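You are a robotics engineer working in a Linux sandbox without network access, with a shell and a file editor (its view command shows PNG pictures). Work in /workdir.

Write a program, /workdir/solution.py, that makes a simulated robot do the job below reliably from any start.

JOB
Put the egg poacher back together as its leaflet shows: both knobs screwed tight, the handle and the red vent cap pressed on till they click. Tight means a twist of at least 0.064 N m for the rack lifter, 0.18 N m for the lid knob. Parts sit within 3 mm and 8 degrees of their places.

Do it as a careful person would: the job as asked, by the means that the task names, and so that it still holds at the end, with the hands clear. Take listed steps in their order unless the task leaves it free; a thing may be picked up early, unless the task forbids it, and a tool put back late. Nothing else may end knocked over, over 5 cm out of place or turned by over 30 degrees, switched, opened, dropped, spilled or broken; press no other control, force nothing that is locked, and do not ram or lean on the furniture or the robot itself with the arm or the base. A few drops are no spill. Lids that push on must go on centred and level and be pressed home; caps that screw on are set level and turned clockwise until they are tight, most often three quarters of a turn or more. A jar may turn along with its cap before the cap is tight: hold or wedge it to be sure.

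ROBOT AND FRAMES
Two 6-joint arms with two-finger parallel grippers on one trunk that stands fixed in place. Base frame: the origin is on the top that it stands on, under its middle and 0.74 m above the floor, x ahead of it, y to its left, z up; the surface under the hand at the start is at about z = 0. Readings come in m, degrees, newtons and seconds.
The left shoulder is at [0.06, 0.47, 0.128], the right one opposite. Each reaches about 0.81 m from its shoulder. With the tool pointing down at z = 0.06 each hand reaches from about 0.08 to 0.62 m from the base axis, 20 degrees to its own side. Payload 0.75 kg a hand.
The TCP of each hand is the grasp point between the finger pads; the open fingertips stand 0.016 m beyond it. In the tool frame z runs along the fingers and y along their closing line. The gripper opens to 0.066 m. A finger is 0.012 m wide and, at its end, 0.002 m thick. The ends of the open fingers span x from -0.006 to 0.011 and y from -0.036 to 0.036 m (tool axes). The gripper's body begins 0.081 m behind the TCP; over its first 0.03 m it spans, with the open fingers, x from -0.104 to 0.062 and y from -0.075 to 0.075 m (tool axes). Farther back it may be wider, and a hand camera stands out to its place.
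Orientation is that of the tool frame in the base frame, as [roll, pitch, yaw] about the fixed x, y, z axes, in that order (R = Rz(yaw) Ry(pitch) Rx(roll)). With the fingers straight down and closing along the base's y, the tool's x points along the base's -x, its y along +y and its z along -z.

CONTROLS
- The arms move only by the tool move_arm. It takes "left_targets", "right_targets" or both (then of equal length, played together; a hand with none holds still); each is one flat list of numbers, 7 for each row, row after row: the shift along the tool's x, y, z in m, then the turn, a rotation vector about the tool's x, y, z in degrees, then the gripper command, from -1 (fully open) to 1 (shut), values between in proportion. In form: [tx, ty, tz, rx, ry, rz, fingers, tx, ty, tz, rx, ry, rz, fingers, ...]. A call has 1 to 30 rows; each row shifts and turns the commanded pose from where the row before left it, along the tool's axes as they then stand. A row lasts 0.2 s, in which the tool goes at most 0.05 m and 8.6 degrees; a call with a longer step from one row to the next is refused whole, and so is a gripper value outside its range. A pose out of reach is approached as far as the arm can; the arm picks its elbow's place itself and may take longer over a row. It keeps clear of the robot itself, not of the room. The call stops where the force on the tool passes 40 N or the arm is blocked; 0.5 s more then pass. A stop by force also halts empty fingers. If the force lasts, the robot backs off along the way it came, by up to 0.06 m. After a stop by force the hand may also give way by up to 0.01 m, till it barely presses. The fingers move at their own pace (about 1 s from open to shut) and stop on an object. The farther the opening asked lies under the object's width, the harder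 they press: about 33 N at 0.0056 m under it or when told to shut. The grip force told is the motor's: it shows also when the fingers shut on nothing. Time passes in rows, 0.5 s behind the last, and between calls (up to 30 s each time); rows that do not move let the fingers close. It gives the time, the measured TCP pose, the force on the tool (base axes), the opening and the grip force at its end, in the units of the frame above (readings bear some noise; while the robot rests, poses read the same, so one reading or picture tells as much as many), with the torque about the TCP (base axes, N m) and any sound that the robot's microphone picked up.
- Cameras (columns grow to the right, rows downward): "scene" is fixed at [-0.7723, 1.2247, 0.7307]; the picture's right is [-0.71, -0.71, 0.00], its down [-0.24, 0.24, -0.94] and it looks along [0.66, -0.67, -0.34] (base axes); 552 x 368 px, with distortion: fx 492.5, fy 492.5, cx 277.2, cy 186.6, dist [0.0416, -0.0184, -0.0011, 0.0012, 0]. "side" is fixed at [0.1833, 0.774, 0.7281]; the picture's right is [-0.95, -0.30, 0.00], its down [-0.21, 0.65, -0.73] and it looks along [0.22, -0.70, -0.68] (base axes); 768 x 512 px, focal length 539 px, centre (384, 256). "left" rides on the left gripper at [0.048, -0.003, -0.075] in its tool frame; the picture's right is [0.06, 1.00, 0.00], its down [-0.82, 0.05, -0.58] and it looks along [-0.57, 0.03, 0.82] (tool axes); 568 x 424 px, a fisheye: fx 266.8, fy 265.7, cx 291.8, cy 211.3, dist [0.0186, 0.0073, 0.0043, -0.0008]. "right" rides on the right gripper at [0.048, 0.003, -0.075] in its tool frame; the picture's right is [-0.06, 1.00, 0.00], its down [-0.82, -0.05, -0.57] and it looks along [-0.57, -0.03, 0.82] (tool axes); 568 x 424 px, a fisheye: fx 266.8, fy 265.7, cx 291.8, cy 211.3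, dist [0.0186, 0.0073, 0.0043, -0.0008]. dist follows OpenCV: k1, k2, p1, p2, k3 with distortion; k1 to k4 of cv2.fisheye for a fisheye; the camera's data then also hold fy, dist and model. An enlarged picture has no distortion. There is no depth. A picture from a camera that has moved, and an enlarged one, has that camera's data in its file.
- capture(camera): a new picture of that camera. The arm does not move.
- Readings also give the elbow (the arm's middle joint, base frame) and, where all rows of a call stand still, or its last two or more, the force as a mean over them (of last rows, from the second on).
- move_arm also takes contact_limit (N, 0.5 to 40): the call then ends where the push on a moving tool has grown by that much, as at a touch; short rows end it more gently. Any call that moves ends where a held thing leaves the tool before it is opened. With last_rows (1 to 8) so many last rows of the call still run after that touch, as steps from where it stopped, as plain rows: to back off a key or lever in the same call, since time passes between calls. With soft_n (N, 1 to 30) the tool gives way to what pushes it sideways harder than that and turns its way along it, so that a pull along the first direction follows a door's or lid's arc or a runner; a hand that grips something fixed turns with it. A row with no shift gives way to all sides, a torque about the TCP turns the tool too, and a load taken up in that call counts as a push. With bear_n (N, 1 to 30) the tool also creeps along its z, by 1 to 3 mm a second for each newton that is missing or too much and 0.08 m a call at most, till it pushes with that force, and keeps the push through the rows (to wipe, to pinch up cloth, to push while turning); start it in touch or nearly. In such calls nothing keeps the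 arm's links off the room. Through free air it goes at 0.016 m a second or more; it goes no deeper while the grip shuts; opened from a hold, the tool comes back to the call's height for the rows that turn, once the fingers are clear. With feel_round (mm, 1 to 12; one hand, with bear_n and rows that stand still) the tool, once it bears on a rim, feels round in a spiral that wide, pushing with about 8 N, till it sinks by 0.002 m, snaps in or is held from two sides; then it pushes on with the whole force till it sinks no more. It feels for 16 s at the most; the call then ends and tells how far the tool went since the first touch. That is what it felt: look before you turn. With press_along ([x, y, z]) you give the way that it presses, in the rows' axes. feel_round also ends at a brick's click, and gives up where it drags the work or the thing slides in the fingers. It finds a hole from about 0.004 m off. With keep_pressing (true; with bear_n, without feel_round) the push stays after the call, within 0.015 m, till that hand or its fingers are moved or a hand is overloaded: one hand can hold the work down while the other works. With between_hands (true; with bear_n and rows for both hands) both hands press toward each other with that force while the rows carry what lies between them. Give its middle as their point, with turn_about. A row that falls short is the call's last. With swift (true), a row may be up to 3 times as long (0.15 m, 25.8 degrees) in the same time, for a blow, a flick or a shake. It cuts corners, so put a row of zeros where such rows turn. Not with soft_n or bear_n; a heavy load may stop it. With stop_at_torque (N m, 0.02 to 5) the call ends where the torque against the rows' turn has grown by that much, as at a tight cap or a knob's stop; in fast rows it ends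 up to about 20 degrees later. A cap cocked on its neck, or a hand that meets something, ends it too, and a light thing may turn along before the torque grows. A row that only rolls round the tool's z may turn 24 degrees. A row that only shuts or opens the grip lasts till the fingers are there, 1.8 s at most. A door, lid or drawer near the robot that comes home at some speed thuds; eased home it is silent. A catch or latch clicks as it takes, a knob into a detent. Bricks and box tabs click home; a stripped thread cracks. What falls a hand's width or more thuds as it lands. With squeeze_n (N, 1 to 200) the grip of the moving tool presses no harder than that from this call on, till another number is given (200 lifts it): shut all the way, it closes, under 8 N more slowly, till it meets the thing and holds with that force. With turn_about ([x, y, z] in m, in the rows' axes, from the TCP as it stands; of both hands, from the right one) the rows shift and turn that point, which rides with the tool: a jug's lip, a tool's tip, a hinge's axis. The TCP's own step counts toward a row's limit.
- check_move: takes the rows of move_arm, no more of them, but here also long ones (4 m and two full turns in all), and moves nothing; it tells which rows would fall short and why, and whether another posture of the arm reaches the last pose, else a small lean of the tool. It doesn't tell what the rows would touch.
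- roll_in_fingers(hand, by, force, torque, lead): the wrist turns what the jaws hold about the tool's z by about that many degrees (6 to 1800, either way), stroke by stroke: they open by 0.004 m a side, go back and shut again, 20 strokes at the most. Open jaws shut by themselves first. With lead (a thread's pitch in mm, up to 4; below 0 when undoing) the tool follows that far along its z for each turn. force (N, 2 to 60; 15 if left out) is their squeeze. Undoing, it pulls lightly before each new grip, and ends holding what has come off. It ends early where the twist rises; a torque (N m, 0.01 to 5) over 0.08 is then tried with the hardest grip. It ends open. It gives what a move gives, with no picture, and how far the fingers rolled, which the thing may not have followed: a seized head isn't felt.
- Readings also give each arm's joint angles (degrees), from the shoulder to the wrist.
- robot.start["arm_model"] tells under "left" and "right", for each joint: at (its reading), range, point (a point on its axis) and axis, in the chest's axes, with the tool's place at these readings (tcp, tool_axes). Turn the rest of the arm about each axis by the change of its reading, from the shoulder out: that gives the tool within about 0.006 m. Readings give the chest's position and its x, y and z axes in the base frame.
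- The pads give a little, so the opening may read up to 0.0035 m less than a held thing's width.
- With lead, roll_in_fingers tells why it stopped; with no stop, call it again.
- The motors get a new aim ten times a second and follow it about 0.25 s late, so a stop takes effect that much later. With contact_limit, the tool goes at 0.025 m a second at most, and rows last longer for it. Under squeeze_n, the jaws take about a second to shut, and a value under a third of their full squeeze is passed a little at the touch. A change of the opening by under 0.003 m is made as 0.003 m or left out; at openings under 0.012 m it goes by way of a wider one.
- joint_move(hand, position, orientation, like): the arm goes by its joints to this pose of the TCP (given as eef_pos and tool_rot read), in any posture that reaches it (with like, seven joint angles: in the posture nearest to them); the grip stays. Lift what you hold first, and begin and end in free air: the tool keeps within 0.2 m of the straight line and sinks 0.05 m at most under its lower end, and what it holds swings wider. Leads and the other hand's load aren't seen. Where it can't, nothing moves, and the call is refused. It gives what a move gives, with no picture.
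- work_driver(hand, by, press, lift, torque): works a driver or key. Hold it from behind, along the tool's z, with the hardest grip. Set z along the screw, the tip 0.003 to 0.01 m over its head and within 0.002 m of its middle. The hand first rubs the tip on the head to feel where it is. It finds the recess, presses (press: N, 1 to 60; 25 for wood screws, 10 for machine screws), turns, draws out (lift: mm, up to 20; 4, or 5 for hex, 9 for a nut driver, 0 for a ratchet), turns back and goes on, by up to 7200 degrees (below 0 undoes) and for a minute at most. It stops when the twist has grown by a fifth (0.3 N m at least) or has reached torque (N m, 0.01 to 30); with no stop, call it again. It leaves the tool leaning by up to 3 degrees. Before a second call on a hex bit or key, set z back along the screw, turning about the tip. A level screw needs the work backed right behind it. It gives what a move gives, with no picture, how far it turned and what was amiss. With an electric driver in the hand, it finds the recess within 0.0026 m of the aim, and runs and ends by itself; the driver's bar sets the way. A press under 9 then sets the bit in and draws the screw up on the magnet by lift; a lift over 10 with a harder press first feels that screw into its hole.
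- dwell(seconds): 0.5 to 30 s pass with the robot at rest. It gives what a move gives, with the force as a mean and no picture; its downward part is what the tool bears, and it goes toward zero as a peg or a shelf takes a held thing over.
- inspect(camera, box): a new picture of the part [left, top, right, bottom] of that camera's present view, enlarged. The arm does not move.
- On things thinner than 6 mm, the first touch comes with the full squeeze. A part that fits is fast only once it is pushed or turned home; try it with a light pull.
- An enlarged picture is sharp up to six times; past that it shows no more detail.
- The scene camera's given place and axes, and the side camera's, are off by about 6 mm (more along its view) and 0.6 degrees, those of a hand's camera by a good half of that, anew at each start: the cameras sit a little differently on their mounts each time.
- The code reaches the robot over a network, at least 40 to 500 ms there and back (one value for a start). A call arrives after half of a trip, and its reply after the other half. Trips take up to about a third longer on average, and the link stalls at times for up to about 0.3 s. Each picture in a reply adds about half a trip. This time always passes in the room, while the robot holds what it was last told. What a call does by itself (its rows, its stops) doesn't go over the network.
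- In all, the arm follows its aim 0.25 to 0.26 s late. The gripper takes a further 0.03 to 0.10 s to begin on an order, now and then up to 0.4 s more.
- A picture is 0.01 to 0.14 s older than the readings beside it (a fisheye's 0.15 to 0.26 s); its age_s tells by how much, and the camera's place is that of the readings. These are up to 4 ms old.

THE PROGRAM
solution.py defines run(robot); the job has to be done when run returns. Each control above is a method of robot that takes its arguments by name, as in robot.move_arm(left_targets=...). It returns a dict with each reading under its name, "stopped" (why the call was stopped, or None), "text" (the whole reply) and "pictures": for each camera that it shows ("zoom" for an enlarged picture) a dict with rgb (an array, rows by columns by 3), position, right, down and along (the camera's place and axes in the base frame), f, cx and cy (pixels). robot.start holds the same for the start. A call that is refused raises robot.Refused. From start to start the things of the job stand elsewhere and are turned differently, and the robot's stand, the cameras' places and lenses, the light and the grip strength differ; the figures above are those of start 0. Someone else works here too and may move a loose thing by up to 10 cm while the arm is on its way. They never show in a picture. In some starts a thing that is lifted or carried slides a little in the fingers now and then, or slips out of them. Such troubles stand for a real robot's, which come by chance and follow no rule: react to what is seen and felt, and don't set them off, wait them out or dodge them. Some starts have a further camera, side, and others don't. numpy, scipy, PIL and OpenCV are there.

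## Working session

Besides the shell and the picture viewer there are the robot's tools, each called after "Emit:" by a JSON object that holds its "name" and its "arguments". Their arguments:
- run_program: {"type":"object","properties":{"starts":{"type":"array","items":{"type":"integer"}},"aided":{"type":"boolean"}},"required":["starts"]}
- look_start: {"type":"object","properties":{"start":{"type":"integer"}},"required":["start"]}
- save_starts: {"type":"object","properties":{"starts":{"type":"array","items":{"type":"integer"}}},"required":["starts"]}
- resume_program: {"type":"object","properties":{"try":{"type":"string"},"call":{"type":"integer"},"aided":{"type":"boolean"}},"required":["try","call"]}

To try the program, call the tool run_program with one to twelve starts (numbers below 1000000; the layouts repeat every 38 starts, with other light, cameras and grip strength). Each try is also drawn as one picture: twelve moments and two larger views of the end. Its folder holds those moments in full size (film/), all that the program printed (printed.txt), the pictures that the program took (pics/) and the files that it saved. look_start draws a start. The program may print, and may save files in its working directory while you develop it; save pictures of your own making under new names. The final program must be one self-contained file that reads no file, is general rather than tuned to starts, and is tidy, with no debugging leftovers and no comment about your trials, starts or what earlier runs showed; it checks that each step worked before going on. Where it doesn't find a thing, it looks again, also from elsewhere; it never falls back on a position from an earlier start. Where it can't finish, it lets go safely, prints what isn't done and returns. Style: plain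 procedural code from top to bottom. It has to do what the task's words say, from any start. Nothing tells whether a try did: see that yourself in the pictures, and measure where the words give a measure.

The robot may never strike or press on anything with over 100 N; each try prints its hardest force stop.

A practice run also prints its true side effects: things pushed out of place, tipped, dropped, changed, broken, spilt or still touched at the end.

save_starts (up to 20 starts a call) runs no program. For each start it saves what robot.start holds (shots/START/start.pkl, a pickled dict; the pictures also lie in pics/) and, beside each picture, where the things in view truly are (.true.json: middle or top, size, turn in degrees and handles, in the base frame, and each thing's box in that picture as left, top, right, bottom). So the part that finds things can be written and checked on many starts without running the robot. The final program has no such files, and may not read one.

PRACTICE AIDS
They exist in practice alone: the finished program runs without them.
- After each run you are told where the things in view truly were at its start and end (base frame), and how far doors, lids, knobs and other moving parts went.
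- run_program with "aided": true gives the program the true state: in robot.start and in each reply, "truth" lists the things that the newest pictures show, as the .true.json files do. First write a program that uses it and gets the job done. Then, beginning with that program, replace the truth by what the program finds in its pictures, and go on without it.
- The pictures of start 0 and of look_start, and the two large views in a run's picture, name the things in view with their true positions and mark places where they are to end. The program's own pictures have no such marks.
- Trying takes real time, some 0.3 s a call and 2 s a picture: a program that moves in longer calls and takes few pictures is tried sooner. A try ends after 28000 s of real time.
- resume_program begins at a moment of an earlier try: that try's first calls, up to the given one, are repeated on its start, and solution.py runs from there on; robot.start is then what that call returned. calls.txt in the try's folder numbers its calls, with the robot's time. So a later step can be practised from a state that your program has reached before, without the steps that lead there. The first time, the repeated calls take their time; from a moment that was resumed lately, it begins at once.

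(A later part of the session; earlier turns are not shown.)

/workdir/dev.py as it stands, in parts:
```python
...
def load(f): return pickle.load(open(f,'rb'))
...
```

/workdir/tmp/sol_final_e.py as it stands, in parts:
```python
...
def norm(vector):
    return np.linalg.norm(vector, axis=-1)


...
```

Emit:
{"name": "run_program", "arguments": {"starts": [171,182,183,184,185,187,188,189,190,191,192,193]}}

```text
start 171: the program ran to its end; ended at 1601 s after 1091 calls; force stops 0; side effects: none; picture: runs/073_start171/film.png
truly, at the start (base frame, m): poacher pan middle [0.409, -0.012, 0.041], turned -90.0 degrees; poacher rack middle [0.279, -0.261, 0.022], turned -90.0 degrees; poaching cup middle [0.179, 0.308, 0.034], turned -155.0 degrees; poaching cup middle [0.239, 0.202, 0.034], turned -125.0 degrees; poaching cup middle [0.239, 0.1, 0.034], turned -65.0 degrees; poaching cup middle [0.239, -0.002, 0.034], turned -100.0 degrees; poacher lid middle [0.414, 0.239, 0.032], turned -90.0 degrees; finger guard middle [0.103, 0.093, 0.004], turned -160.0 degrees; rack lifter middle [0.242, -0.123, 0.024], turned -78.0 degrees; lid knob middle [0.426, -0.241, 0.027], turned 96.0 degrees; vent cap middle [0.312, 0.439, 0.02], turned 46.0 degrees; poacher handle middle [0.484, -0.271, 0.021], turned -90.0 degrees; poacher board middle [0.354, 0.004, 0.006], turned -90.0 degrees; grease filter leaflet middle [0.644, -0.205, 0.133], turned -90.0 degrees; egg poacher leaflet middle [0.644, 0.235, 0.133], turned -90.0 degrees
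truly, at the end (base frame, m): poacher pan middle [0.382, -0.038, 0.041], turned -86.0 degrees; poacher rack middle [0.38, -0.021, 0.05], turned -85.0 degrees; poaching cup middle [0.341, 0.012, 0.047], turned 51.0 degrees; poaching cup middle [0.413, 0.02, 0.047], turned -40.0 degrees; poaching cup middle [0.349, -0.059, 0.047], turned 142.0 degrees; poaching cup middle [0.421, -0.054, 0.047], turned -133.0 degrees; poacher lid middle [0.382, -0.021, 0.084], turned -89.0 degrees; finger guard middle [0.382, -0.022, 0.09], turned 142.0 degrees; rack lifter middle [0.38, -0.021, 0.061], turned -85.0 degrees; lid knob middle [0.382, -0.021, 0.108], turned 93.0 degrees; vent cap middle [0.428, -0.02, 0.096], turned -33.0 degrees; poacher handle middle [0.393, -0.201, 0.057], turned -86.0 degrees; egg poacher leaflet middle [0.644, 0.235, 0.133], turned -90.0 degrees; grease filter leaflet middle [0.644, -0.205, 0.133], turned -90.0 degrees
The egg poacher is put together.

start 182: the program ran to its end; ended at 1281 s after 1035 calls; force stops 0; side effects: none; picture: runs/073_start182/film.png
truly, at the start (base frame, m): poacher pan middle [0.405, -0.051, 0.041], turned -90.0 degrees; poacher rack middle [0.275, -0.3, 0.022], turned -90.0 degrees; poaching cup middle [0.221, 0.331, 0.034], turned 113.0 degrees; poaching cup middle [0.197, 0.191, 0.034], turned 82.0 degrees; poaching cup middle [0.11, 0.094, 0.022], turned -96.0 degrees; poaching cup middle [0.235, -0.041, 0.034], turned -100.0 degrees; poacher lid middle [0.41, 0.2, 0.032], turned -90.0 degrees; finger guard middle [0.134, -0.084, 0.004], turned -96.0 degrees; rack lifter middle [0.205, -0.181, 0.024], turned 69.0 degrees; lid knob middle [0.469, -0.228, 0.027], turned 148.0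 degrees; vent cap middle [0.344, 0.319, 0.02], turned 2.0 degrees; poacher handle middle [0.46, -0.312, 0.021], turned -21.0 degrees; poacher board middle [0.35, -0.035, 0.006], turned -90.0 degrees; egg poacher leaflet middle [0.644, 0.185, 0.133], turned -90.0 degrees; grease filter leaflet middle [0.644, -0.255, 0.133], turned -90.0 degrees
truly, at the end (base frame, m): poacher pan middle [0.392, -0.052, 0.041], turned -85.0 degrees; poacher rack middle [0.392, -0.035, 0.05], turned -83.0 degrees; poaching cup middle [0.352, -0.002, 0.047], turned 55.0 degrees; poaching cup middle [0.423, 0.005, 0.047], turned -38.0 degrees; poaching cup middle [0.36, -0.074, 0.047], turned 140.0 degrees; poaching cup middle [0.431, -0.067, 0.047], turned -130.0 degrees; poacher lid middle [0.392, -0.035, 0.084], turned -84.0 degrees; finger guard middle [0.391, -0.036, 0.09], turned -119.0 degrees; rack lifter middle [0.392, -0.035, 0.061], turned 59.0 degrees; lid knob middle [0.392, -0.035, 0.108], turned 149.0 degrees; vent cap middle [0.438, -0.03, 0.096], turned -38.0 degrees; poacher handle middle [0.408, -0.215, 0.057], turned -85.0 degrees; grease filter leaflet middle [0.644, -0.255, 0.133], turned -90.0 degrees; egg poacher leaflet middle [0.644, 0.185, 0.133], turned -90.0 degrees; poacher board middle [0.35, -0.035, 0.006], turned -90.0 degrees
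The egg poacher is put together.

start 183: the program ran to its end; ended at 1433 s after 1132 calls; force stops 0; side effects: none; picture: runs/073_start183/film.png
truly, at the start (base frame, m): poacher pan middle [0.405, -0.001, 0.041], turned -90.0 degrees; poacher rack middle [0.312, -0.348, 0.022], turned -74.0 degrees; poaching cup middle [0.144, 0.348, 0.022], turned 53.0 degrees; poaching cup middle [0.235, 0.213, 0.034], turned -125.0 degrees; poaching cup middle [0.126, 0.167, 0.022], turned 173.0 degrees; poaching cup middle [0.235, 0.009, 0.034], turned -100.0 degrees; poacher lid middle [0.41, 0.25, 0.032], turned -90.0 degrees; finger guard middle [0.111, 0.008, 0.004], turned -136.0 degrees; rack lifter middle [0.375, -0.193, 0.024], turned 2.0 degrees; lid knob middle [0.206, -0.133, 0.027], turned 65.0 degrees; vent cap middle [0.4, 0.41, 0.02], turned 61.0 degrees; poacher handle middle [0.463, -0.357, 0.021], turned -84.0 degrees; egg poacher leaflet middle [0.641, 0.248, 0.133], turned -90.0 degrees; poacher board middle [0.35, 0.015, 0.006], turned -90.0 degrees; grease filter leaflet middle [0.644, -0.205, 0.133], turned -90.0 degrees
truly, at the end (base frame, m): poacher pan middle [0.38, -0.039, 0.041], turned -92.0 degrees; poacher rack middle [0.382, -0.021, 0.05], turned -93.0 degrees; poaching cup middle [0.347, 0.016, 0.047], turned 47.0 degrees; poaching cup middle [0.418, 0.013, 0.047], turned -48.0 degrees; poaching cup middle [0.344, -0.054, 0.047], turned 133.0 degrees; poaching cup middle [0.417, -0.059, 0.047], turned -141.0 degrees; poacher lid middle [0.382, -0.022, 0.084], turned -94.0 degrees; finger guard middle [0.382, -0.022, 0.09], turned 166.0 degrees; rack lifter middle [0.382, -0.021, 0.061], turned 11.0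 degrees; lid knob middle [0.382, -0.022, 0.108], turned 38.0 degrees; vent cap middle [0.428, -0.026, 0.096], turned 24.0 degrees; poacher handle middle [0.373, -0.201, 0.057], turned -93.0 degrees; egg poacher leaflet middle [0.641, 0.248, 0.133], turned -90.0 degrees; grease filter leaflet middle [0.644, -0.205, 0.133], turned -90.0 degrees; poacher board middle [0.35, 0.015, 0.006], turned -90.0 degrees
fitting the rack: the rack is no longer where it was
The egg poacher is put together.

start 184: the program ran to its end; ended at 1386 s after 1085 calls; force stops 0; side effects: none; picture: runs/073_start184/film.png
truly, at the start (base frame, m): poacher pan middle [0.409, 0.0, 0.041], turned -90.0 degrees; poacher rack middle [0.28, -0.249, 0.022], turned -90.0 degrees; poaching cup middle [0.216, 0.354, 0.034], turned -171.0 degrees; poaching cup middle [0.211, 0.239, 0.034], turned 11.0 degrees; poaching cup middle [0.11, 0.083, 0.022], turned 105.0 degrees; poaching cup middle [0.239, 0.009, 0.034], turned -100.0 degrees; poacher lid middle [0.413, 0.251, 0.032], turned -90.0 degrees; finger guard middle [0.209, -0.08, 0.016], turned -90.0 degrees; rack lifter middle [0.404, -0.301, 0.024], turned -79.0 degrees; lid knob middle [0.414, -0.196, 0.027], turned 120.0 degrees; vent cap middle [0.435, 0.386, 0.02], turned 17.0 degrees; poacher handle middle [0.485, -0.259, 0.021], turned -90.0 degrees; poacher board middle [0.354, 0.016, 0.006], turned -90.0 degrees; egg poacher leaflet middle [0.644, 0.235, 0.133], turned -90.0 degrees; grease filter leaflet middle [0.644, -0.205, 0.133], turned -90.0 degrees
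truly, at the end (base frame, m): poacher pan middle [0.367, -0.038, 0.041], turned -94.0 degrees; poacher rack middle [0.368, -0.02, 0.05], turned -93.0 degrees; poaching cup middle [0.334, 0.017, 0.047], turned 45.0 degrees; poaching cup middle [0.407, 0.015, 0.047], turned -49.0 degrees; poaching cup middle [0.403, -0.057, 0.047], turned -137.0 degrees; poaching cup middle [0.329, -0.055, 0.047], turned 128.0 degrees; poacher lid middle [0.37, -0.02, 0.084], turned -94.0 degrees; finger guard middle [0.37, -0.021, 0.09], turned -96.0 degrees; rack lifter middle [0.368, -0.02, 0.061], turned -51.0 degrees; lid knob middle [0.37, -0.02, 0.108], turned 128.0 degrees; vent cap middle [0.416, -0.023, 0.096], turned -16.0 degrees; poacher handle middle [0.356, -0.2, 0.057], turned -94.0 degrees; egg poacher leaflet middle [0.644, 0.235, 0.133], turned -90.0 degrees; grease filter leaflet middle [0.644, -0.205, 0.133], turned -90.0 degrees; poacher board middle [0.354, 0.016, 0.006], turned -90.0 degrees
fitting the cup: the cup is no longer where it was
The egg poacher is put together.

start 185: the program ran to its end; ended at 1284 s after 1021 calls; force stops 0; side effects: none; picture: runs/073_start185/film.png
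truly, at the start (base frame, m): poacher pan middle [0.405, -0.001, 0.041], turned -90.0 degrees; poacher rack middle [0.285, -0.325, 0.022], turned 3.0 degrees; poaching cup middle [0.244, 0.373, 0.034], turned -88.0 degrees; poaching cup middle [0.198, 0.254, 0.034], turned 43.0 degrees; poaching cup middle [0.122, -0.03, 0.022], turned -25.0 degrees; poaching cup middle [0.235, 0.009, 0.034], turned -100.0 degrees; poacher lid middle [0.41, 0.25, 0.032], turned -90.0 degrees; finger guard middle [0.075, 0.109, 0.004], turned 141.0 degrees; rack lifter middle [0.406, -0.199, 0.024], turned -26.0 degrees; lid knob middle [0.49, -0.13, 0.027], turned -90.0 degrees; vent cap middle [0.288, 0.221, 0.02], turned 94.0 degrees; poacher handle middle [0.473, -0.29, 0.021], turned -75.0 degrees; poacher board middle [0.35, 0.015, 0.006], turned -90.0 degrees; egg poacher leaflet middle [0.644, 0.235, 0.133], turned -90.0 degrees; grease filter leaflet middle [0.644, -0.205, 0.133], turned -90.0 degrees
truly, at the end (base frame, m): poacher pan middle [0.386, -0.042, 0.041], turned -96.0 degrees; poacher rack middle [0.387, -0.025, 0.05], turned 86.0 degrees; poaching cup middle [0.354, 0.014, 0.047], turned 39.0 degrees; poaching cup middle [0.425, 0.009, 0.047], turned -47.0 degrees; poaching cup middle [0.421, -0.064, 0.047], turned -139.0 degrees; poaching cup middle [0.348, -0.059, 0.047], turned 131.0 degrees; poacher lid middle [0.389, -0.026, 0.084], turned -99.0 degrees; finger guard middle [0.388, -0.026, 0.09], turned -178.0 degrees; rack lifter middle [0.387, -0.025, 0.061], turned -9.0 degrees; lid knob middle [0.389, -0.026, 0.108], turned -147.0 degrees; vent cap middle [0.434, -0.033, 0.096], turned 102.0 degrees; poacher handle middle [0.369, -0.204, 0.057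], turned -96.0 degrees; grease filter leaflet middle [0.644, -0.205, 0.133], turned -90.0 degrees; egg poacher leaflet middle [0.644, 0.235, 0.133], turned -90.0 degrees; poacher board middle [0.35, 0.015, 0.006], turned -90.0 degrees
The egg poacher is put together.

start 187: the program ran to its end; ended at 1627 s after 1044 calls; force stops 0; side effects: none; picture: runs/073_start187/film.png
truly, at the start (base frame, m): poacher pan middle [0.405, -0.001, 0.041], turned -90.0 degrees; poacher rack middle [0.344, -0.239, 0.022], turned 179.0 degrees; poaching cup middle [0.221, 0.341, 0.034], turned 149.0 degrees; poaching cup middle [0.402, 0.408, 0.034], turned 118.0 degrees; poaching cup middle [0.235, 0.111, 0.034], turned -65.0 degrees; poaching cup middle [0.235, 0.009, 0.034], turned -100.0 degrees; poacher lid middle [0.41, 0.25, 0.032], turned -90.0 degrees; finger guard middle [0.1, -0.073, 0.004], turned 79.0 degrees; rack lifter middle [0.265, -0.11, 0.024], turned -90.0 degrees; lid knob middle [0.49, -0.13, 0.027], turned -90.0 degrees; vent cap middle [0.28, 0.252, 0.02], turned 45.0 degrees; poacher handle middle [0.48, -0.261, 0.021], turned -90.0 degrees; poacher board middle [0.35, 0.015, 0.006], turned -90.0 degrees; egg poacher leaflet middle [0.644, 0.235, 0.133], turned -90.0 degrees; grease filter leaflet middle [0.644, -0.205, 0.133], turned -90.0 degrees
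truly, at the end (base frame, m): poacher pan middle [0.382, -0.035, 0.041], turned -91.0 degrees; poacher rack middle [0.384, -0.019, 0.05], turned -180.0 degrees; poaching cup middle [0.42, 0.017, 0.047], turned -45.0 degrees; poaching cup middle [0.347, 0.017, 0.047], turned 45.0 degrees; poaching cup middle [0.347, -0.056, 0.047], turned 136.0 degrees; poaching cup middle [0.421, -0.055, 0.047], turned -136.0 degrees; poacher lid middle [0.383, -0.019, 0.084], turned -90.0 degrees; finger guard middle [0.382, -0.019, 0.09], turned 63.0 degrees; rack lifter middle [0.384, -0.019, 0.061], turned -89.0 degrees; lid knob middle [0.383, -0.019, 0.108], turned -108.0 degrees; vent cap middle [0.429, -0.019, 0.096], turned 32.0 degrees; poacher handle middle [0.379, -0.198, 0.057], turned -91.0 degrees; egg poacher leaflet middle [0.644, 0.235, 0.133], turned -90.0 degrees; grease filter leaflet middle [0.644, -0.205, 0.133], turned -90.0 degrees
The egg poacher is put together.

start 188: the program ran to its end; ended at 1627 s after 1128 calls; force stops 0; side effects: none; picture: runs/073_start188/film.png
truly, at the start (base frame, m): poacher pan middle [0.405, -0.001, 0.041], turned -90.0 degrees; poacher rack middle [0.319, -0.337, 0.022], turned 9.0 degrees; poaching cup middle [0.153, 0.35, 0.027], turned -41.0 degrees; poaching cup middle [0.235, 0.213, 0.034], turned -125.0 degrees; poaching cup middle [0.235, 0.111, 0.034], turned -65.0 degrees; poaching cup middle [0.235, 0.009, 0.034], turned -100.0 degrees; poacher lid middle [0.41, 0.25, 0.032], turned -90.0 degrees; finger guard middle [0.113, 0.08, 0.004], turned -146.0 degrees; rack lifter middle [0.398, -0.187, 0.024], turned 61.0 degrees; lid knob middle [0.348, -0.169, 0.027], turned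 -90.0 degrees; vent cap middle [0.291, 0.445, 0.02], turned 167.0 degrees; poacher handle middle [0.504, -0.283, 0.021], turned 104.0 degrees; poacher board middle [0.35, 0.015, 0.006], turned -90.0 degrees; egg poacher leaflet middle [0.644, 0.235, 0.133], turned -90.0 degrees; grease filter leaflet middle [0.644, -0.205, 0.133], turned -90.0 degrees
truly, at the end (base frame, m): poacher pan middle [0.398, -0.052, 0.041], turned -94.0 degrees; poacher rack middle [0.399, -0.034, 0.05], turned -2.0 degrees; poaching cup middle [0.364, 0.002, 0.047], turned 42.0 degrees; poaching cup middle [0.436, -0.001, 0.047], turned -47.0 degrees; poaching cup middle [0.361, -0.07, 0.047], turned 135.0 degrees; poaching cup middle [0.435, -0.073, 0.047], turned -136.0 degrees; poacher lid middle [0.398, -0.035, 0.084], turned -95.0 degrees; finger guard middle [0.399, -0.035, 0.09], turned 166.0 degrees; rack lifter middle [0.399, -0.034, 0.061], turned 59.0 degrees; lid knob middle [0.398, -0.035, 0.108], turned -103.0 degrees; vent cap middle [0.444, -0.039, 0.096], turned -154.0 degrees; poacher handle middle [0.385, -0.214, 0.057], turned -95.0 degrees; grease filter leaflet middle [0.644, -0.205, 0.133], turned -90.0 degrees; egg poacher leaflet middle [0.644, 0.235, 0.133], turned -90.0 degrees
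The egg poacher is put together.

start 189: the program ran to its end; ended at 1226 s after 984 calls; force stops 0; side effects: none; picture: runs/073_start189/film.png
truly, at the start (base frame, m): poacher pan middle [0.405, -0.001, 0.041], turned -90.0 degrees; poacher rack middle [0.275, -0.25, 0.022], turned -90.0 degrees; poaching cup middle [0.234, 0.354, 0.034], turned 92.0 degrees; poaching cup middle [0.235, 0.213, 0.034], turned -125.0 degrees; poaching cup middle [0.235, 0.111, 0.034], turned -65.0 degrees; poaching cup middle [0.235, 0.009, 0.034], turned -100.0 degrees; poacher lid middle [0.41, 0.25, 0.032], turned -90.0 degrees; finger guard middle [0.132, -0.055, 0.004], turned 98.0 degrees; rack lifter middle [0.433, -0.178, 0.024], turned 37.0 degrees; lid knob middle [0.503, -0.219, 0.027], turned -102.0 degrees; vent cap middle [0.337, 0.437, 0.02], turned 113.0 degrees; poacher handle middle [0.45, -0.32, 0.021], turned -138.0 degrees; poacher board middle [0.35, 0.015, 0.006], turned -90.0 degrees; egg poacher leaflet middle [0.644, 0.235, 0.133], turned -90.0 degrees; grease filter leaflet middle [0.644, -0.205, 0.133], turned -90.0 degrees
truly, at the end (base frame, m): poacher pan middle [0.38, -0.041, 0.041], turned -93.0 degrees; poacher rack middle [0.381, -0.023, 0.05], turned -95.0 degrees; poaching cup middle [0.348, 0.016, 0.047], turned 42.0 degrees; poaching cup middle [0.419, 0.009, 0.047], turned -49.0 degrees; poaching cup middle [0.342, -0.057, 0.047], turned 130.0 degrees; poaching cup middle [0.415, -0.063, 0.047], turned -141.0 degrees; poacher lid middle [0.38, -0.023, 0.084], turned -92.0 degrees; finger guard middle [0.381, -0.023, 0.09], turned 80.0 degrees; rack lifter middle [0.381, -0.023, 0.061], turned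 59.0 degrees; lid knob middle [0.38, -0.023, 0.108], turned -63.0 degrees; vent cap middle [0.426, -0.025, 0.096], turned 35.0 degrees; poacher handle middle [0.371, -0.203, 0.057], turned -93.0 degrees; egg poacher leaflet middle [0.644, 0.235, 0.133], turned -90.0 degrees; grease filter leaflet middle [0.644, -0.205, 0.133], turned -90.0 degrees; poacher board middle [0.35, 0.015, 0.006], turned -90.0 degrees
The egg poacher is put together.

start 190: the program ran to its end; ended at 1186 s after 945 calls; force stops 0; side effects: none; picture: runs/073_start190/film.png
truly, at the start (base frame, m): poacher pan middle [0.405, -0.031, 0.041], turned -89.0 degrees; poacher rack middle [0.278, -0.282, 0.022], turned -89.0 degrees; poaching cup middle [0.253, 0.402, 0.034], turned -97.0 degrees; poaching cup middle [0.231, 0.238, 0.034], turned -145.0 degrees; poaching cup middle [0.234, 0.079, 0.034], turned -64.0 degrees; poaching cup middle [0.235, -0.024, 0.034], turned -99.0 degrees; poacher lid middle [0.407, 0.219, 0.032], turned -89.0 degrees; finger guard middle [0.087, 0.125, 0.004], turned -68.0 degrees; rack lifter middle [0.178, -0.159, 0.024], turned -138.0 degrees; lid knob middle [0.432, -0.211, 0.027], turned -14.0 degrees; vent cap middle [0.364, 0.37, 0.02], turned 9.0 degrees; poacher handle middle [0.489, -0.248, 0.021], turned -85.0 degrees; poacher board middle [0.35, -0.016, 0.006], turned -89.0 degrees; grease filter leaflet middle [0.644, -0.205, 0.133], turned -90.0 degrees; egg poacher leaflet middle [0.644, 0.235, 0.133], turned -90.0 degrees
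truly, at the end (base frame, m): poacher pan middle [0.377, -0.046, 0.041], turned -87.0 degrees; poacher rack middle [0.375, -0.03, 0.05], turned -89.0 degrees; poaching cup middle [0.339, 0.005, 0.047], turned 45.0 degrees; poaching cup middle [0.409, 0.006, 0.047], turned -44.0 degrees; poaching cup middle [0.339, -0.068, 0.047], turned 136.0 degrees; poaching cup middle [0.413, -0.066, 0.047], turned -135.0 degrees; poacher lid middle [0.377, -0.028, 0.084], turned -86.0 degrees; finger guard middle [0.377, -0.028, 0.09], turned -46.0 degrees; rack lifter middle [0.375, -0.03, 0.061], turned -169.0 degrees; lid knob middle [0.377, -0.028, 0.108], turned 18.0 degrees; vent cap middle [0.423, -0.025, 0.096], turned -33.0 degrees; poacher handle middle [0.385, -0.209, 0.057], turned -87.0 degrees; egg poacher leaflet middle [0.644, 0.235, 0.133], turned -90.0 degrees; grease filter leaflet middle [0.644, -0.205, 0.133], turned -90.0 degrees; poacher board middle [0.35, -0.016, 0.006], turned -89.0 degrees
The egg poacher is put together.

start 191: the program ran to its end; ended at 1644 s after 1210 calls; force stops 0; side effects: none; picture: runs/073_start191/film.png
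truly, at the start (base frame, m): poacher pan middle [0.405, -0.001, 0.041], turned -90.0 degrees; poacher rack middle [0.319, -0.306, 0.022], turned 155.0 degrees; poaching cup middle [0.244, 0.38, 0.034], turned -38.0 degrees; poaching cup middle [0.207, 0.231, 0.034], turned 0.0 degrees; poaching cup middle [0.235, 0.111, 0.034], turned -65.0 degrees; poaching cup middle [0.235, 0.009, 0.034], turned -100.0 degrees; poacher lid middle [0.41, 0.25, 0.032], turned -90.0 degrees; finger guard middle [0.115, -0.064, 0.004], turned -30.0 degrees; rack lifter middle [0.253, -0.137, 0.024], turned 27.0 degrees; lid knob middle [0.49, -0.13, 0.027], turned -90.0 degrees; vent cap middle [0.374, 0.422, 0.02], turned -92.0 degrees; poacher handle middle [0.48, -0.26, 0.021], turned -90.0 degrees; poacher board middle [0.35, 0.015, 0.006], turned -90.0 degrees; grease filter leaflet middle [0.644, -0.205, 0.133], turned -90.0 degrees; egg poacher leaflet middle [0.644, 0.235, 0.133], turned -90.0 degrees
truly, at the end (base frame, m): poacher pan middle [0.371, -0.044, 0.041], turned -92.0 degrees; poacher rack middle [0.371, -0.027, 0.05], turned 178.0 degrees; poaching cup middle [0.335, 0.01, 0.047], turned 42.0 degrees; poaching cup middle [0.408, 0.007, 0.047], turned -45.0 degrees; poaching cup middle [0.333, -0.063, 0.047], turned 133.0 degrees; poaching cup middle [0.407, -0.065, 0.047], turned -139.0 degrees; poacher lid middle [0.371, -0.027, 0.084], turned -93.0 degrees; finger guard middle [0.37, -0.027, 0.09], turned -51.0 degrees; rack lifter middle [0.371, -0.027, 0.061], turned 24.0 degrees; lid knob middle [0.371, -0.027, 0.108], turned -126.0 degrees; vent cap middle [0.416, -0.029, 0.096], turned -132.0 degrees; poacher handle middle [0.367, -0.207, 0.057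], turned -91.0 degrees; egg poacher leaflet middle [0.644, 0.235, 0.133], turned -90.0 degrees; grease filter leaflet middle [0.644, -0.205, 0.133], turned -90.0 degrees; poacher board middle [0.35, 0.015, 0.006], turned -90.0 degrees
fitting the rack: the rack slipped out of the fingers
fitting the cup: the cup slipped out of the fingers
fitting the cup: the cup does not lie in the fingers as it should
The egg poacher is put together.

start 192: the program ran to its end; ended at 1512 s after 1056 calls; force stops 0; side effects: none; picture: runs/073_start192/film.png
truly, at the start (base frame, m): poacher pan middle [0.405, -0.001, 0.041], turned -90.0 degrees; poacher rack middle [0.267, -0.318, 0.022], turned 136.0 degrees; poaching cup middle [0.155, 0.343, 0.027], turned -72.0 degrees; poaching cup middle [0.235, 0.213, 0.034], turned -125.0 degrees; poaching cup middle [0.122, -0.068, 0.022], turned 152.0 degrees; poaching cup middle [0.131, 0.087, 0.022], turned 1.0 degrees; poacher lid middle [0.41, 0.25, 0.032], turned -90.0 degrees; finger guard middle [0.205, -0.08, 0.016], turned -90.0 degrees; rack lifter middle [0.256, -0.131, 0.024], turned -180.0 degrees; lid knob middle [0.49, -0.13, 0.027], turned -90.0 degrees; vent cap middle [0.342, 0.414, 0.02], turned -139.0 degrees; poacher handle middle [0.48, -0.261, 0.021], turned -90.0 degrees; poacher board middle [0.35, 0.015, 0.006], turned -90.0 degrees; grease filter leaflet middle [0.644, -0.205, 0.133], turned -90.0 degrees; egg poacher leaflet middle [0.644, 0.235, 0.133], turned -90.0 degrees
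truly, at the end (base frame, m): poacher pan middle [0.379, -0.042, 0.041], turned -92.0 degrees; poacher rack middle [0.379, -0.024, 0.05], turned 88.0 degrees; poaching cup middle [0.344, 0.013, 0.047], turned 43.0 degrees; poaching cup middle [0.416, 0.012, 0.047], turned -49.0 degrees; poaching cup middle [0.415, -0.061, 0.047], turned -137.0 degrees; poaching cup middle [0.341, -0.059, 0.047], turned 136.0 degrees; poacher lid middle [0.379, -0.024, 0.084], turned -91.0 degrees; finger guard middle [0.378, -0.024, 0.09], turned -98.0 degrees; rack lifter middle [0.379, -0.024, 0.061], turned 160.0 degrees; lid knob middle [0.379, -0.024, 0.108], turned -107.0 degrees; vent cap middle [0.425, -0.025, 0.096], turned 145.0 degrees; poacher handle middle [0.373, -0.205, 0.057], turned -92.0 degrees; grease filter leaflet middle [0.644, -0.205, 0.133], turned -90.0 degrees; egg poacher leaflet middle [0.644, 0.235, 0.133], turned -90.0 degrees
fitting the lid: the lid is no longer where it was
The egg poacher is put together.

start 193: the program ran to its end; ended at 1612 s after 1159 calls; force stops 0; side effects: none; picture: runs/073_start193/film.png
truly, at the start (base frame, m): poacher pan middle [0.405, -0.001, 0.041], turned -90.0 degrees; poacher rack middle [0.274, -0.328, 0.022], turned -91.0 degrees; poaching cup middle [0.259, 0.372, 0.034], turned -178.0 degrees; poaching cup middle [0.235, 0.213, 0.034], turned -125.0 degrees; poaching cup middle [0.122, 0.016, 0.022], turned -123.0 degrees; poaching cup middle [0.235, 0.009, 0.034], turned -100.0 degrees; poacher lid middle [0.41, 0.25, 0.032], turned -90.0 degrees; finger guard middle [0.106, -0.081, 0.004], turned 176.0 degrees; rack lifter middle [0.439, -0.192, 0.024], turned -114.0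 degrees; lid knob middle [0.423, -0.301, 0.027], turned 85.0 degrees; vent cap middle [0.325, 0.464, 0.008], turned 29.0 degrees; poacher handle middle [0.476, -0.343, 0.021], turned 89.0 degrees; poacher board middle [0.35, 0.015, 0.006], turned -90.0 degrees; egg poacher leaflet middle [0.644, 0.235, 0.133], turned -90.0 degrees; grease filter leaflet middle [0.644, -0.205, 0.133], turned -90.0 degrees
truly, at the end (base frame, m): poacher pan middle [0.386, -0.044, 0.041], turned -97.0 degrees; poacher rack middle [0.39, -0.027, 0.05], turned -6.0 degrees; poaching cup middle [0.358, 0.011, 0.047], turned 40.0 degrees; poaching cup middle [0.43, 0.003, 0.047], turned -50.0 degrees; poaching cup middle [0.423, -0.068, 0.047], turned -141.0 degrees; poaching cup middle [0.35, -0.06, 0.047], turned 128.0 degrees; poacher lid middle [0.389, -0.026, 0.084], turned -96.0 degrees; finger guard middle [0.389, -0.026, 0.09], turned 141.0 degrees; rack lifter middle [0.39, -0.027, 0.061], turned -89.0 degrees; lid knob middle [0.389, -0.026, 0.108], turned 92.0 degrees; vent cap middle [0.435, -0.031, 0.096], turned 20.0 degrees; poacher handle middle [0.369, -0.206, 0.057], turned -95.0 degrees; egg poacher leaflet middle [0.644, 0.235, 0.133], turned -90.0 degrees; grease filter leaflet middle [0.644, -0.205, 0.133], turned -90.0 degrees; poacher board middle [0.35, 0.015, 0.006], turned -90.0 degrees
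fitting the cup: the fingers did not close on the cup
The egg poacher is put together.
```

```bash
cd /workdir; cat tmp/tol.py; ls runs/073_start191 runs/073_start191/film
```

```text
import numpy as np,sys
# start: pan(x,y,yaw) rack(x,y,yaw) 4 cups(x,y,yaw) lid(x,y,yaw) guard(x,y) handle(x,y,yaw)
D={}
for l in open(sys.argv[1]):
    v=list(map(float,l.split())); 
    if not v: continue
    s=int(v[0]); pan=v[1:4]; rack=v[4:7]; cups=np.reshape(v[7:19],(4,3)); lid=v[19:22]; guard=v[22:24]; h=v[24:27]
    w=lambda a,p:(a+p/2)%p-p/2; hd=lambda a:np.array([np.cos(np.radians(a)),np.sin(np.radians(a))])
    axis=np.array(pan[:2])-16.5*hd(pan[2])
    cs=[]
    for c in cups:
        b=np.degrees(np.arctan2(*(c[:2]-rack[:2])[::-1])); k=rack[2]+45+90*round((b-rack[2]-45)/90)
        kp=pan[2]+45+90*round((b-pan[2]-45)/90)
        cs.append((np.linalg.norm(c[:2]-rack[:2]-50*hd(k)), w(c[2]+90-k,360), w(c[2]+90-kp,360)))
    cs=np.array(cs)
    print(s,'rack %.1f mm %+d°'%(np.linalg.norm(rack[:2]-axis),w(rack[2]-pan[2],90)),'| lid %.1f mm %+d°'%(np.linalg.norm(lid[:2]-axis),w(lid[2]-pan[2],360)),
      '| guard %.1f'%np.linalg.norm(np.subtract(guard,lid[:2])),'| cups max %.1f mm %d° (pan %d°)'%(cs[:,0].max(),abs(cs[:,1]).max(),abs(cs[:,2]).max()),'| handle %.1f mm %+d°'%(np.linalg.norm(h[:2]-axis-178.5*hd(pan[2])),w(h[2]-pan[2],360)))
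runs/073_start191:
calls.txt
film
film.png
pics
printed.txt
solution.py

runs/073_start191/film:
00_0s.png
01_51s.png
02_118s.png
03_186s.png
04_286s.png
05_393s.png
06_602s.png
07_781s.png
08_966s.png
09_1191s.png
10_1392s.png
11_1644s.png
```

View /workdir/runs/073_start191/film.png

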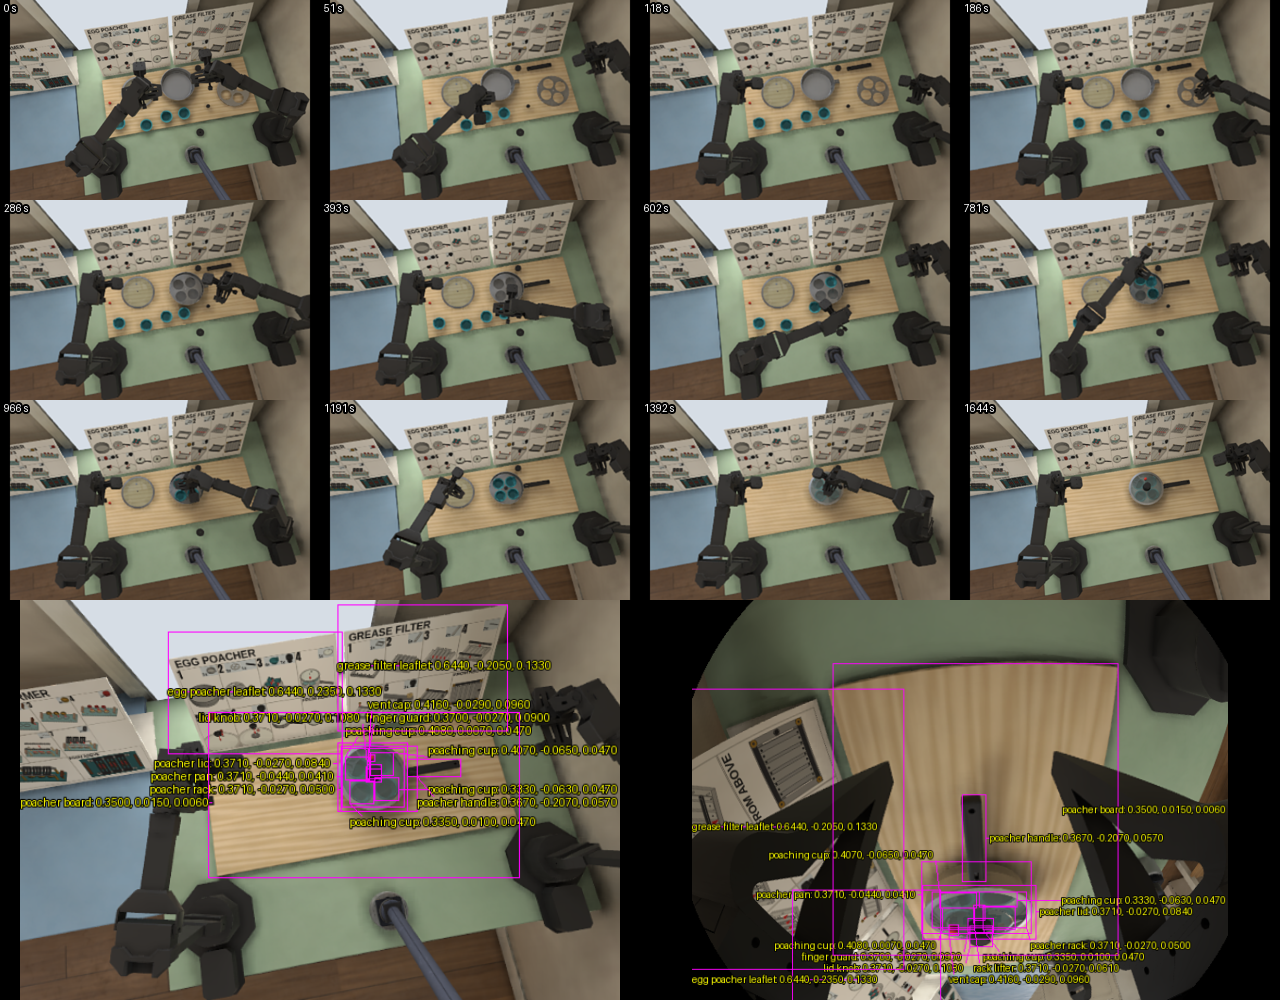

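```bash
cd /workdir; cat > tmp/t073.txt <<'EOF'
171 382 -38 -86 380 -21 -85 341 12 51 413 20 -40 349 -59 142 421 -54 -133 382 -21 -89 382 -22 393 -201 -86
182 392 -52 -85 392 -35 -83 352 -2 55 423 5 -38 360 -74 140 431 -67 -130 392 -35 -84 391 -36 408 -215 -85
183 380 -39 -92 382 -21 -93 347 16 47 418 13 -48 344 -54 133 417 -59 -141 382 -22 -94 382 -22 373 -201 -93
184 367 -38 -94 368 -20 -93 334 17 45 407 15 -49 403 -57 -137 329 -55 128 370 -20 -94 370 -21 356 -200 -94
185 386 -42 -96 387 -25 86 354 14 39 425 9 -47 421 -64 -139 348 -59 131 389 -26 -99 388 -26 369 -204 -96
187 382 -35 -91 384 -19 -180 420 17 -45 347 17 45 347 -56 136 421 -55 -136 383 -19 -90 382 -19 379 -198 -91
188 398 -52 -94 399 -34 -2 364 2 42 436 -1 -47 361 -70 135 435 -73 -136 398 -35 -95 399 -35 385 -214 -95
189 380 -41 -93 381 -23 -95 348 16 42 419 9 -49 342 -57 130 415 -63 -141 380 -23 -92 381 -23 371 -203 -93
190 377 -46 -87 375 -30 -89 339 5 45 409 6 -44 339 -68 136 413 -66 -135 377 -28 -86 377 -28 385 -209 -87
191 371 -44 -92 371 -27 178 335 10 42 408 7 -45 333 -63 133 407 -65 -139 371 -27 -93 370 -27 367 -207 -91
192 379 -42 -92 379 -24 88 344 13 43 416 12 -49 415 -61 -137 341 -59 136 379 -24 -91 378 -24 373 -205 -92
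193 386 -44 -97 390 -27 -6 358 11 40 430 3 -50 423 -68 -141 350 -60 128 389 -26 -96 389 -26 369 -206 -95
EOF
python3 tmp/tol.py tmp/t073.txt
```

```text
171 rack 1.0 mm +1° | lid 1.3 mm -3° | guard 1.0 | cups max 2.8 mm 3° (pan 3°) | handle 1.4 mm +0°
182 rack 1.5 mm +2° | lid 1.5 mm +1° | guard 1.4 | cups max 2.3 mm 3° (pan 5°) | handle 2.5 mm +0°
183 rack 2.1 mm -1° | lid 1.5 mm -2° | guard 0.0 | cups max 1.8 mm 5° (pan 4°) | handle 1.3 mm -1°
184 rack 1.5 mm +1° | lid 2.4 mm +0° | guard 1.0 | cups max 2.4 mm 4° (pan 4°) | handle 0.5 mm +0°
185 rack 0.9 mm +2° | lid 1.3 mm -3° | guard 1.0 | cups max 1.7 mm 2° (pan 4°) | handle 0.9 mm +0°
187 rack 1.8 mm +1° | lid 0.9 mm +1° | guard 1.0 | cups max 2.3 mm 1° (pan 2°) | handle 1.0 mm +0°
188 rack 1.5 mm +2° | lid 1.3 mm -1° | guard 1.0 | cups max 3.1 mm 2° (pan 4°) | handle 1.7 mm -1°
189 rack 1.5 mm -2° | lid 1.8 mm +1° | guard 1.0 | cups max 2.5 mm 2° (pan 3°) | handle 0.6 mm +0°
190 rack 1.2 mm -2° | lid 1.8 mm +1° | guard 0.0 | cups max 2.4 mm 1° (pan 3°) | handle 1.3 mm +0°
191 rack 0.8 mm +0° | lid 0.8 mm -1° | guard 1.0 | cups max 2.4 mm 2° (pan 2°) | handle 2.0 mm +1°
192 rack 1.6 mm +0° | lid 1.6 mm +1° | guard 1.0 | cups max 1.9 mm 3° (pan 3°) | handle 1.2 mm +0°
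193 rack 2.1 mm +1° | lid 1.9 mm +1° | guard 0.0 | cups max 2.6 mm 1° (pan 2°) | handle 3.0 mm +2°
```

```bash
cd /workdir; python3 - <<'EOF'
import numpy as np,json,glob
hd=lambda a:np.array([np.cos(np.radians(a)),np.sin(np.radians(a))])
R=[];M=[]
for l in open('tmp/t073.txt'):
    v=list(map(float,l.split())); rack=v[4:7]; cups=np.reshape(v[7:19],(4,3))
    for c in cups:
        b=np.degrees(np.arctan2(*(c[:2]-rack[:2])[::-1])); k=rack[2]+45+90*round((b-rack[2]-45)/90)
        d=c[:2]-rack[:2]-50*hd(k); R.append((d@hd(k),d@hd(k+90))); M.append(np.linalg.norm(d-1.5*hd(c[2]+90)))
R=np.array(R); print('radial mean/sd',R[:,0].mean().round(2),R[:,0].std().round(2),'tangential',R[:,1].mean().round(2),R[:,1].std().round(2),'max after removing 1.5 mm along the tab',max(M).round(1))
t=[t for t in json.load(open('shots/171/pics/000_side.true.json'))['things'] if t['name']=='poaching cup'][0]; print(t)
EOF
```

```text
radial mean/sd 1.25 1.03 tangential 0.22 0.75 max after removing 1.5 mm along the tab 2.5
{'name': 'poaching cup', 'centre': [0.179, 0.308, 0.034], 'size': [0.069, 0.066, 0.043], 'yaw': -155.0, 'tilt': 0, 'foot_top_z': [0.012, 0.055], 'box': [335, 375, 375, 416]}
```

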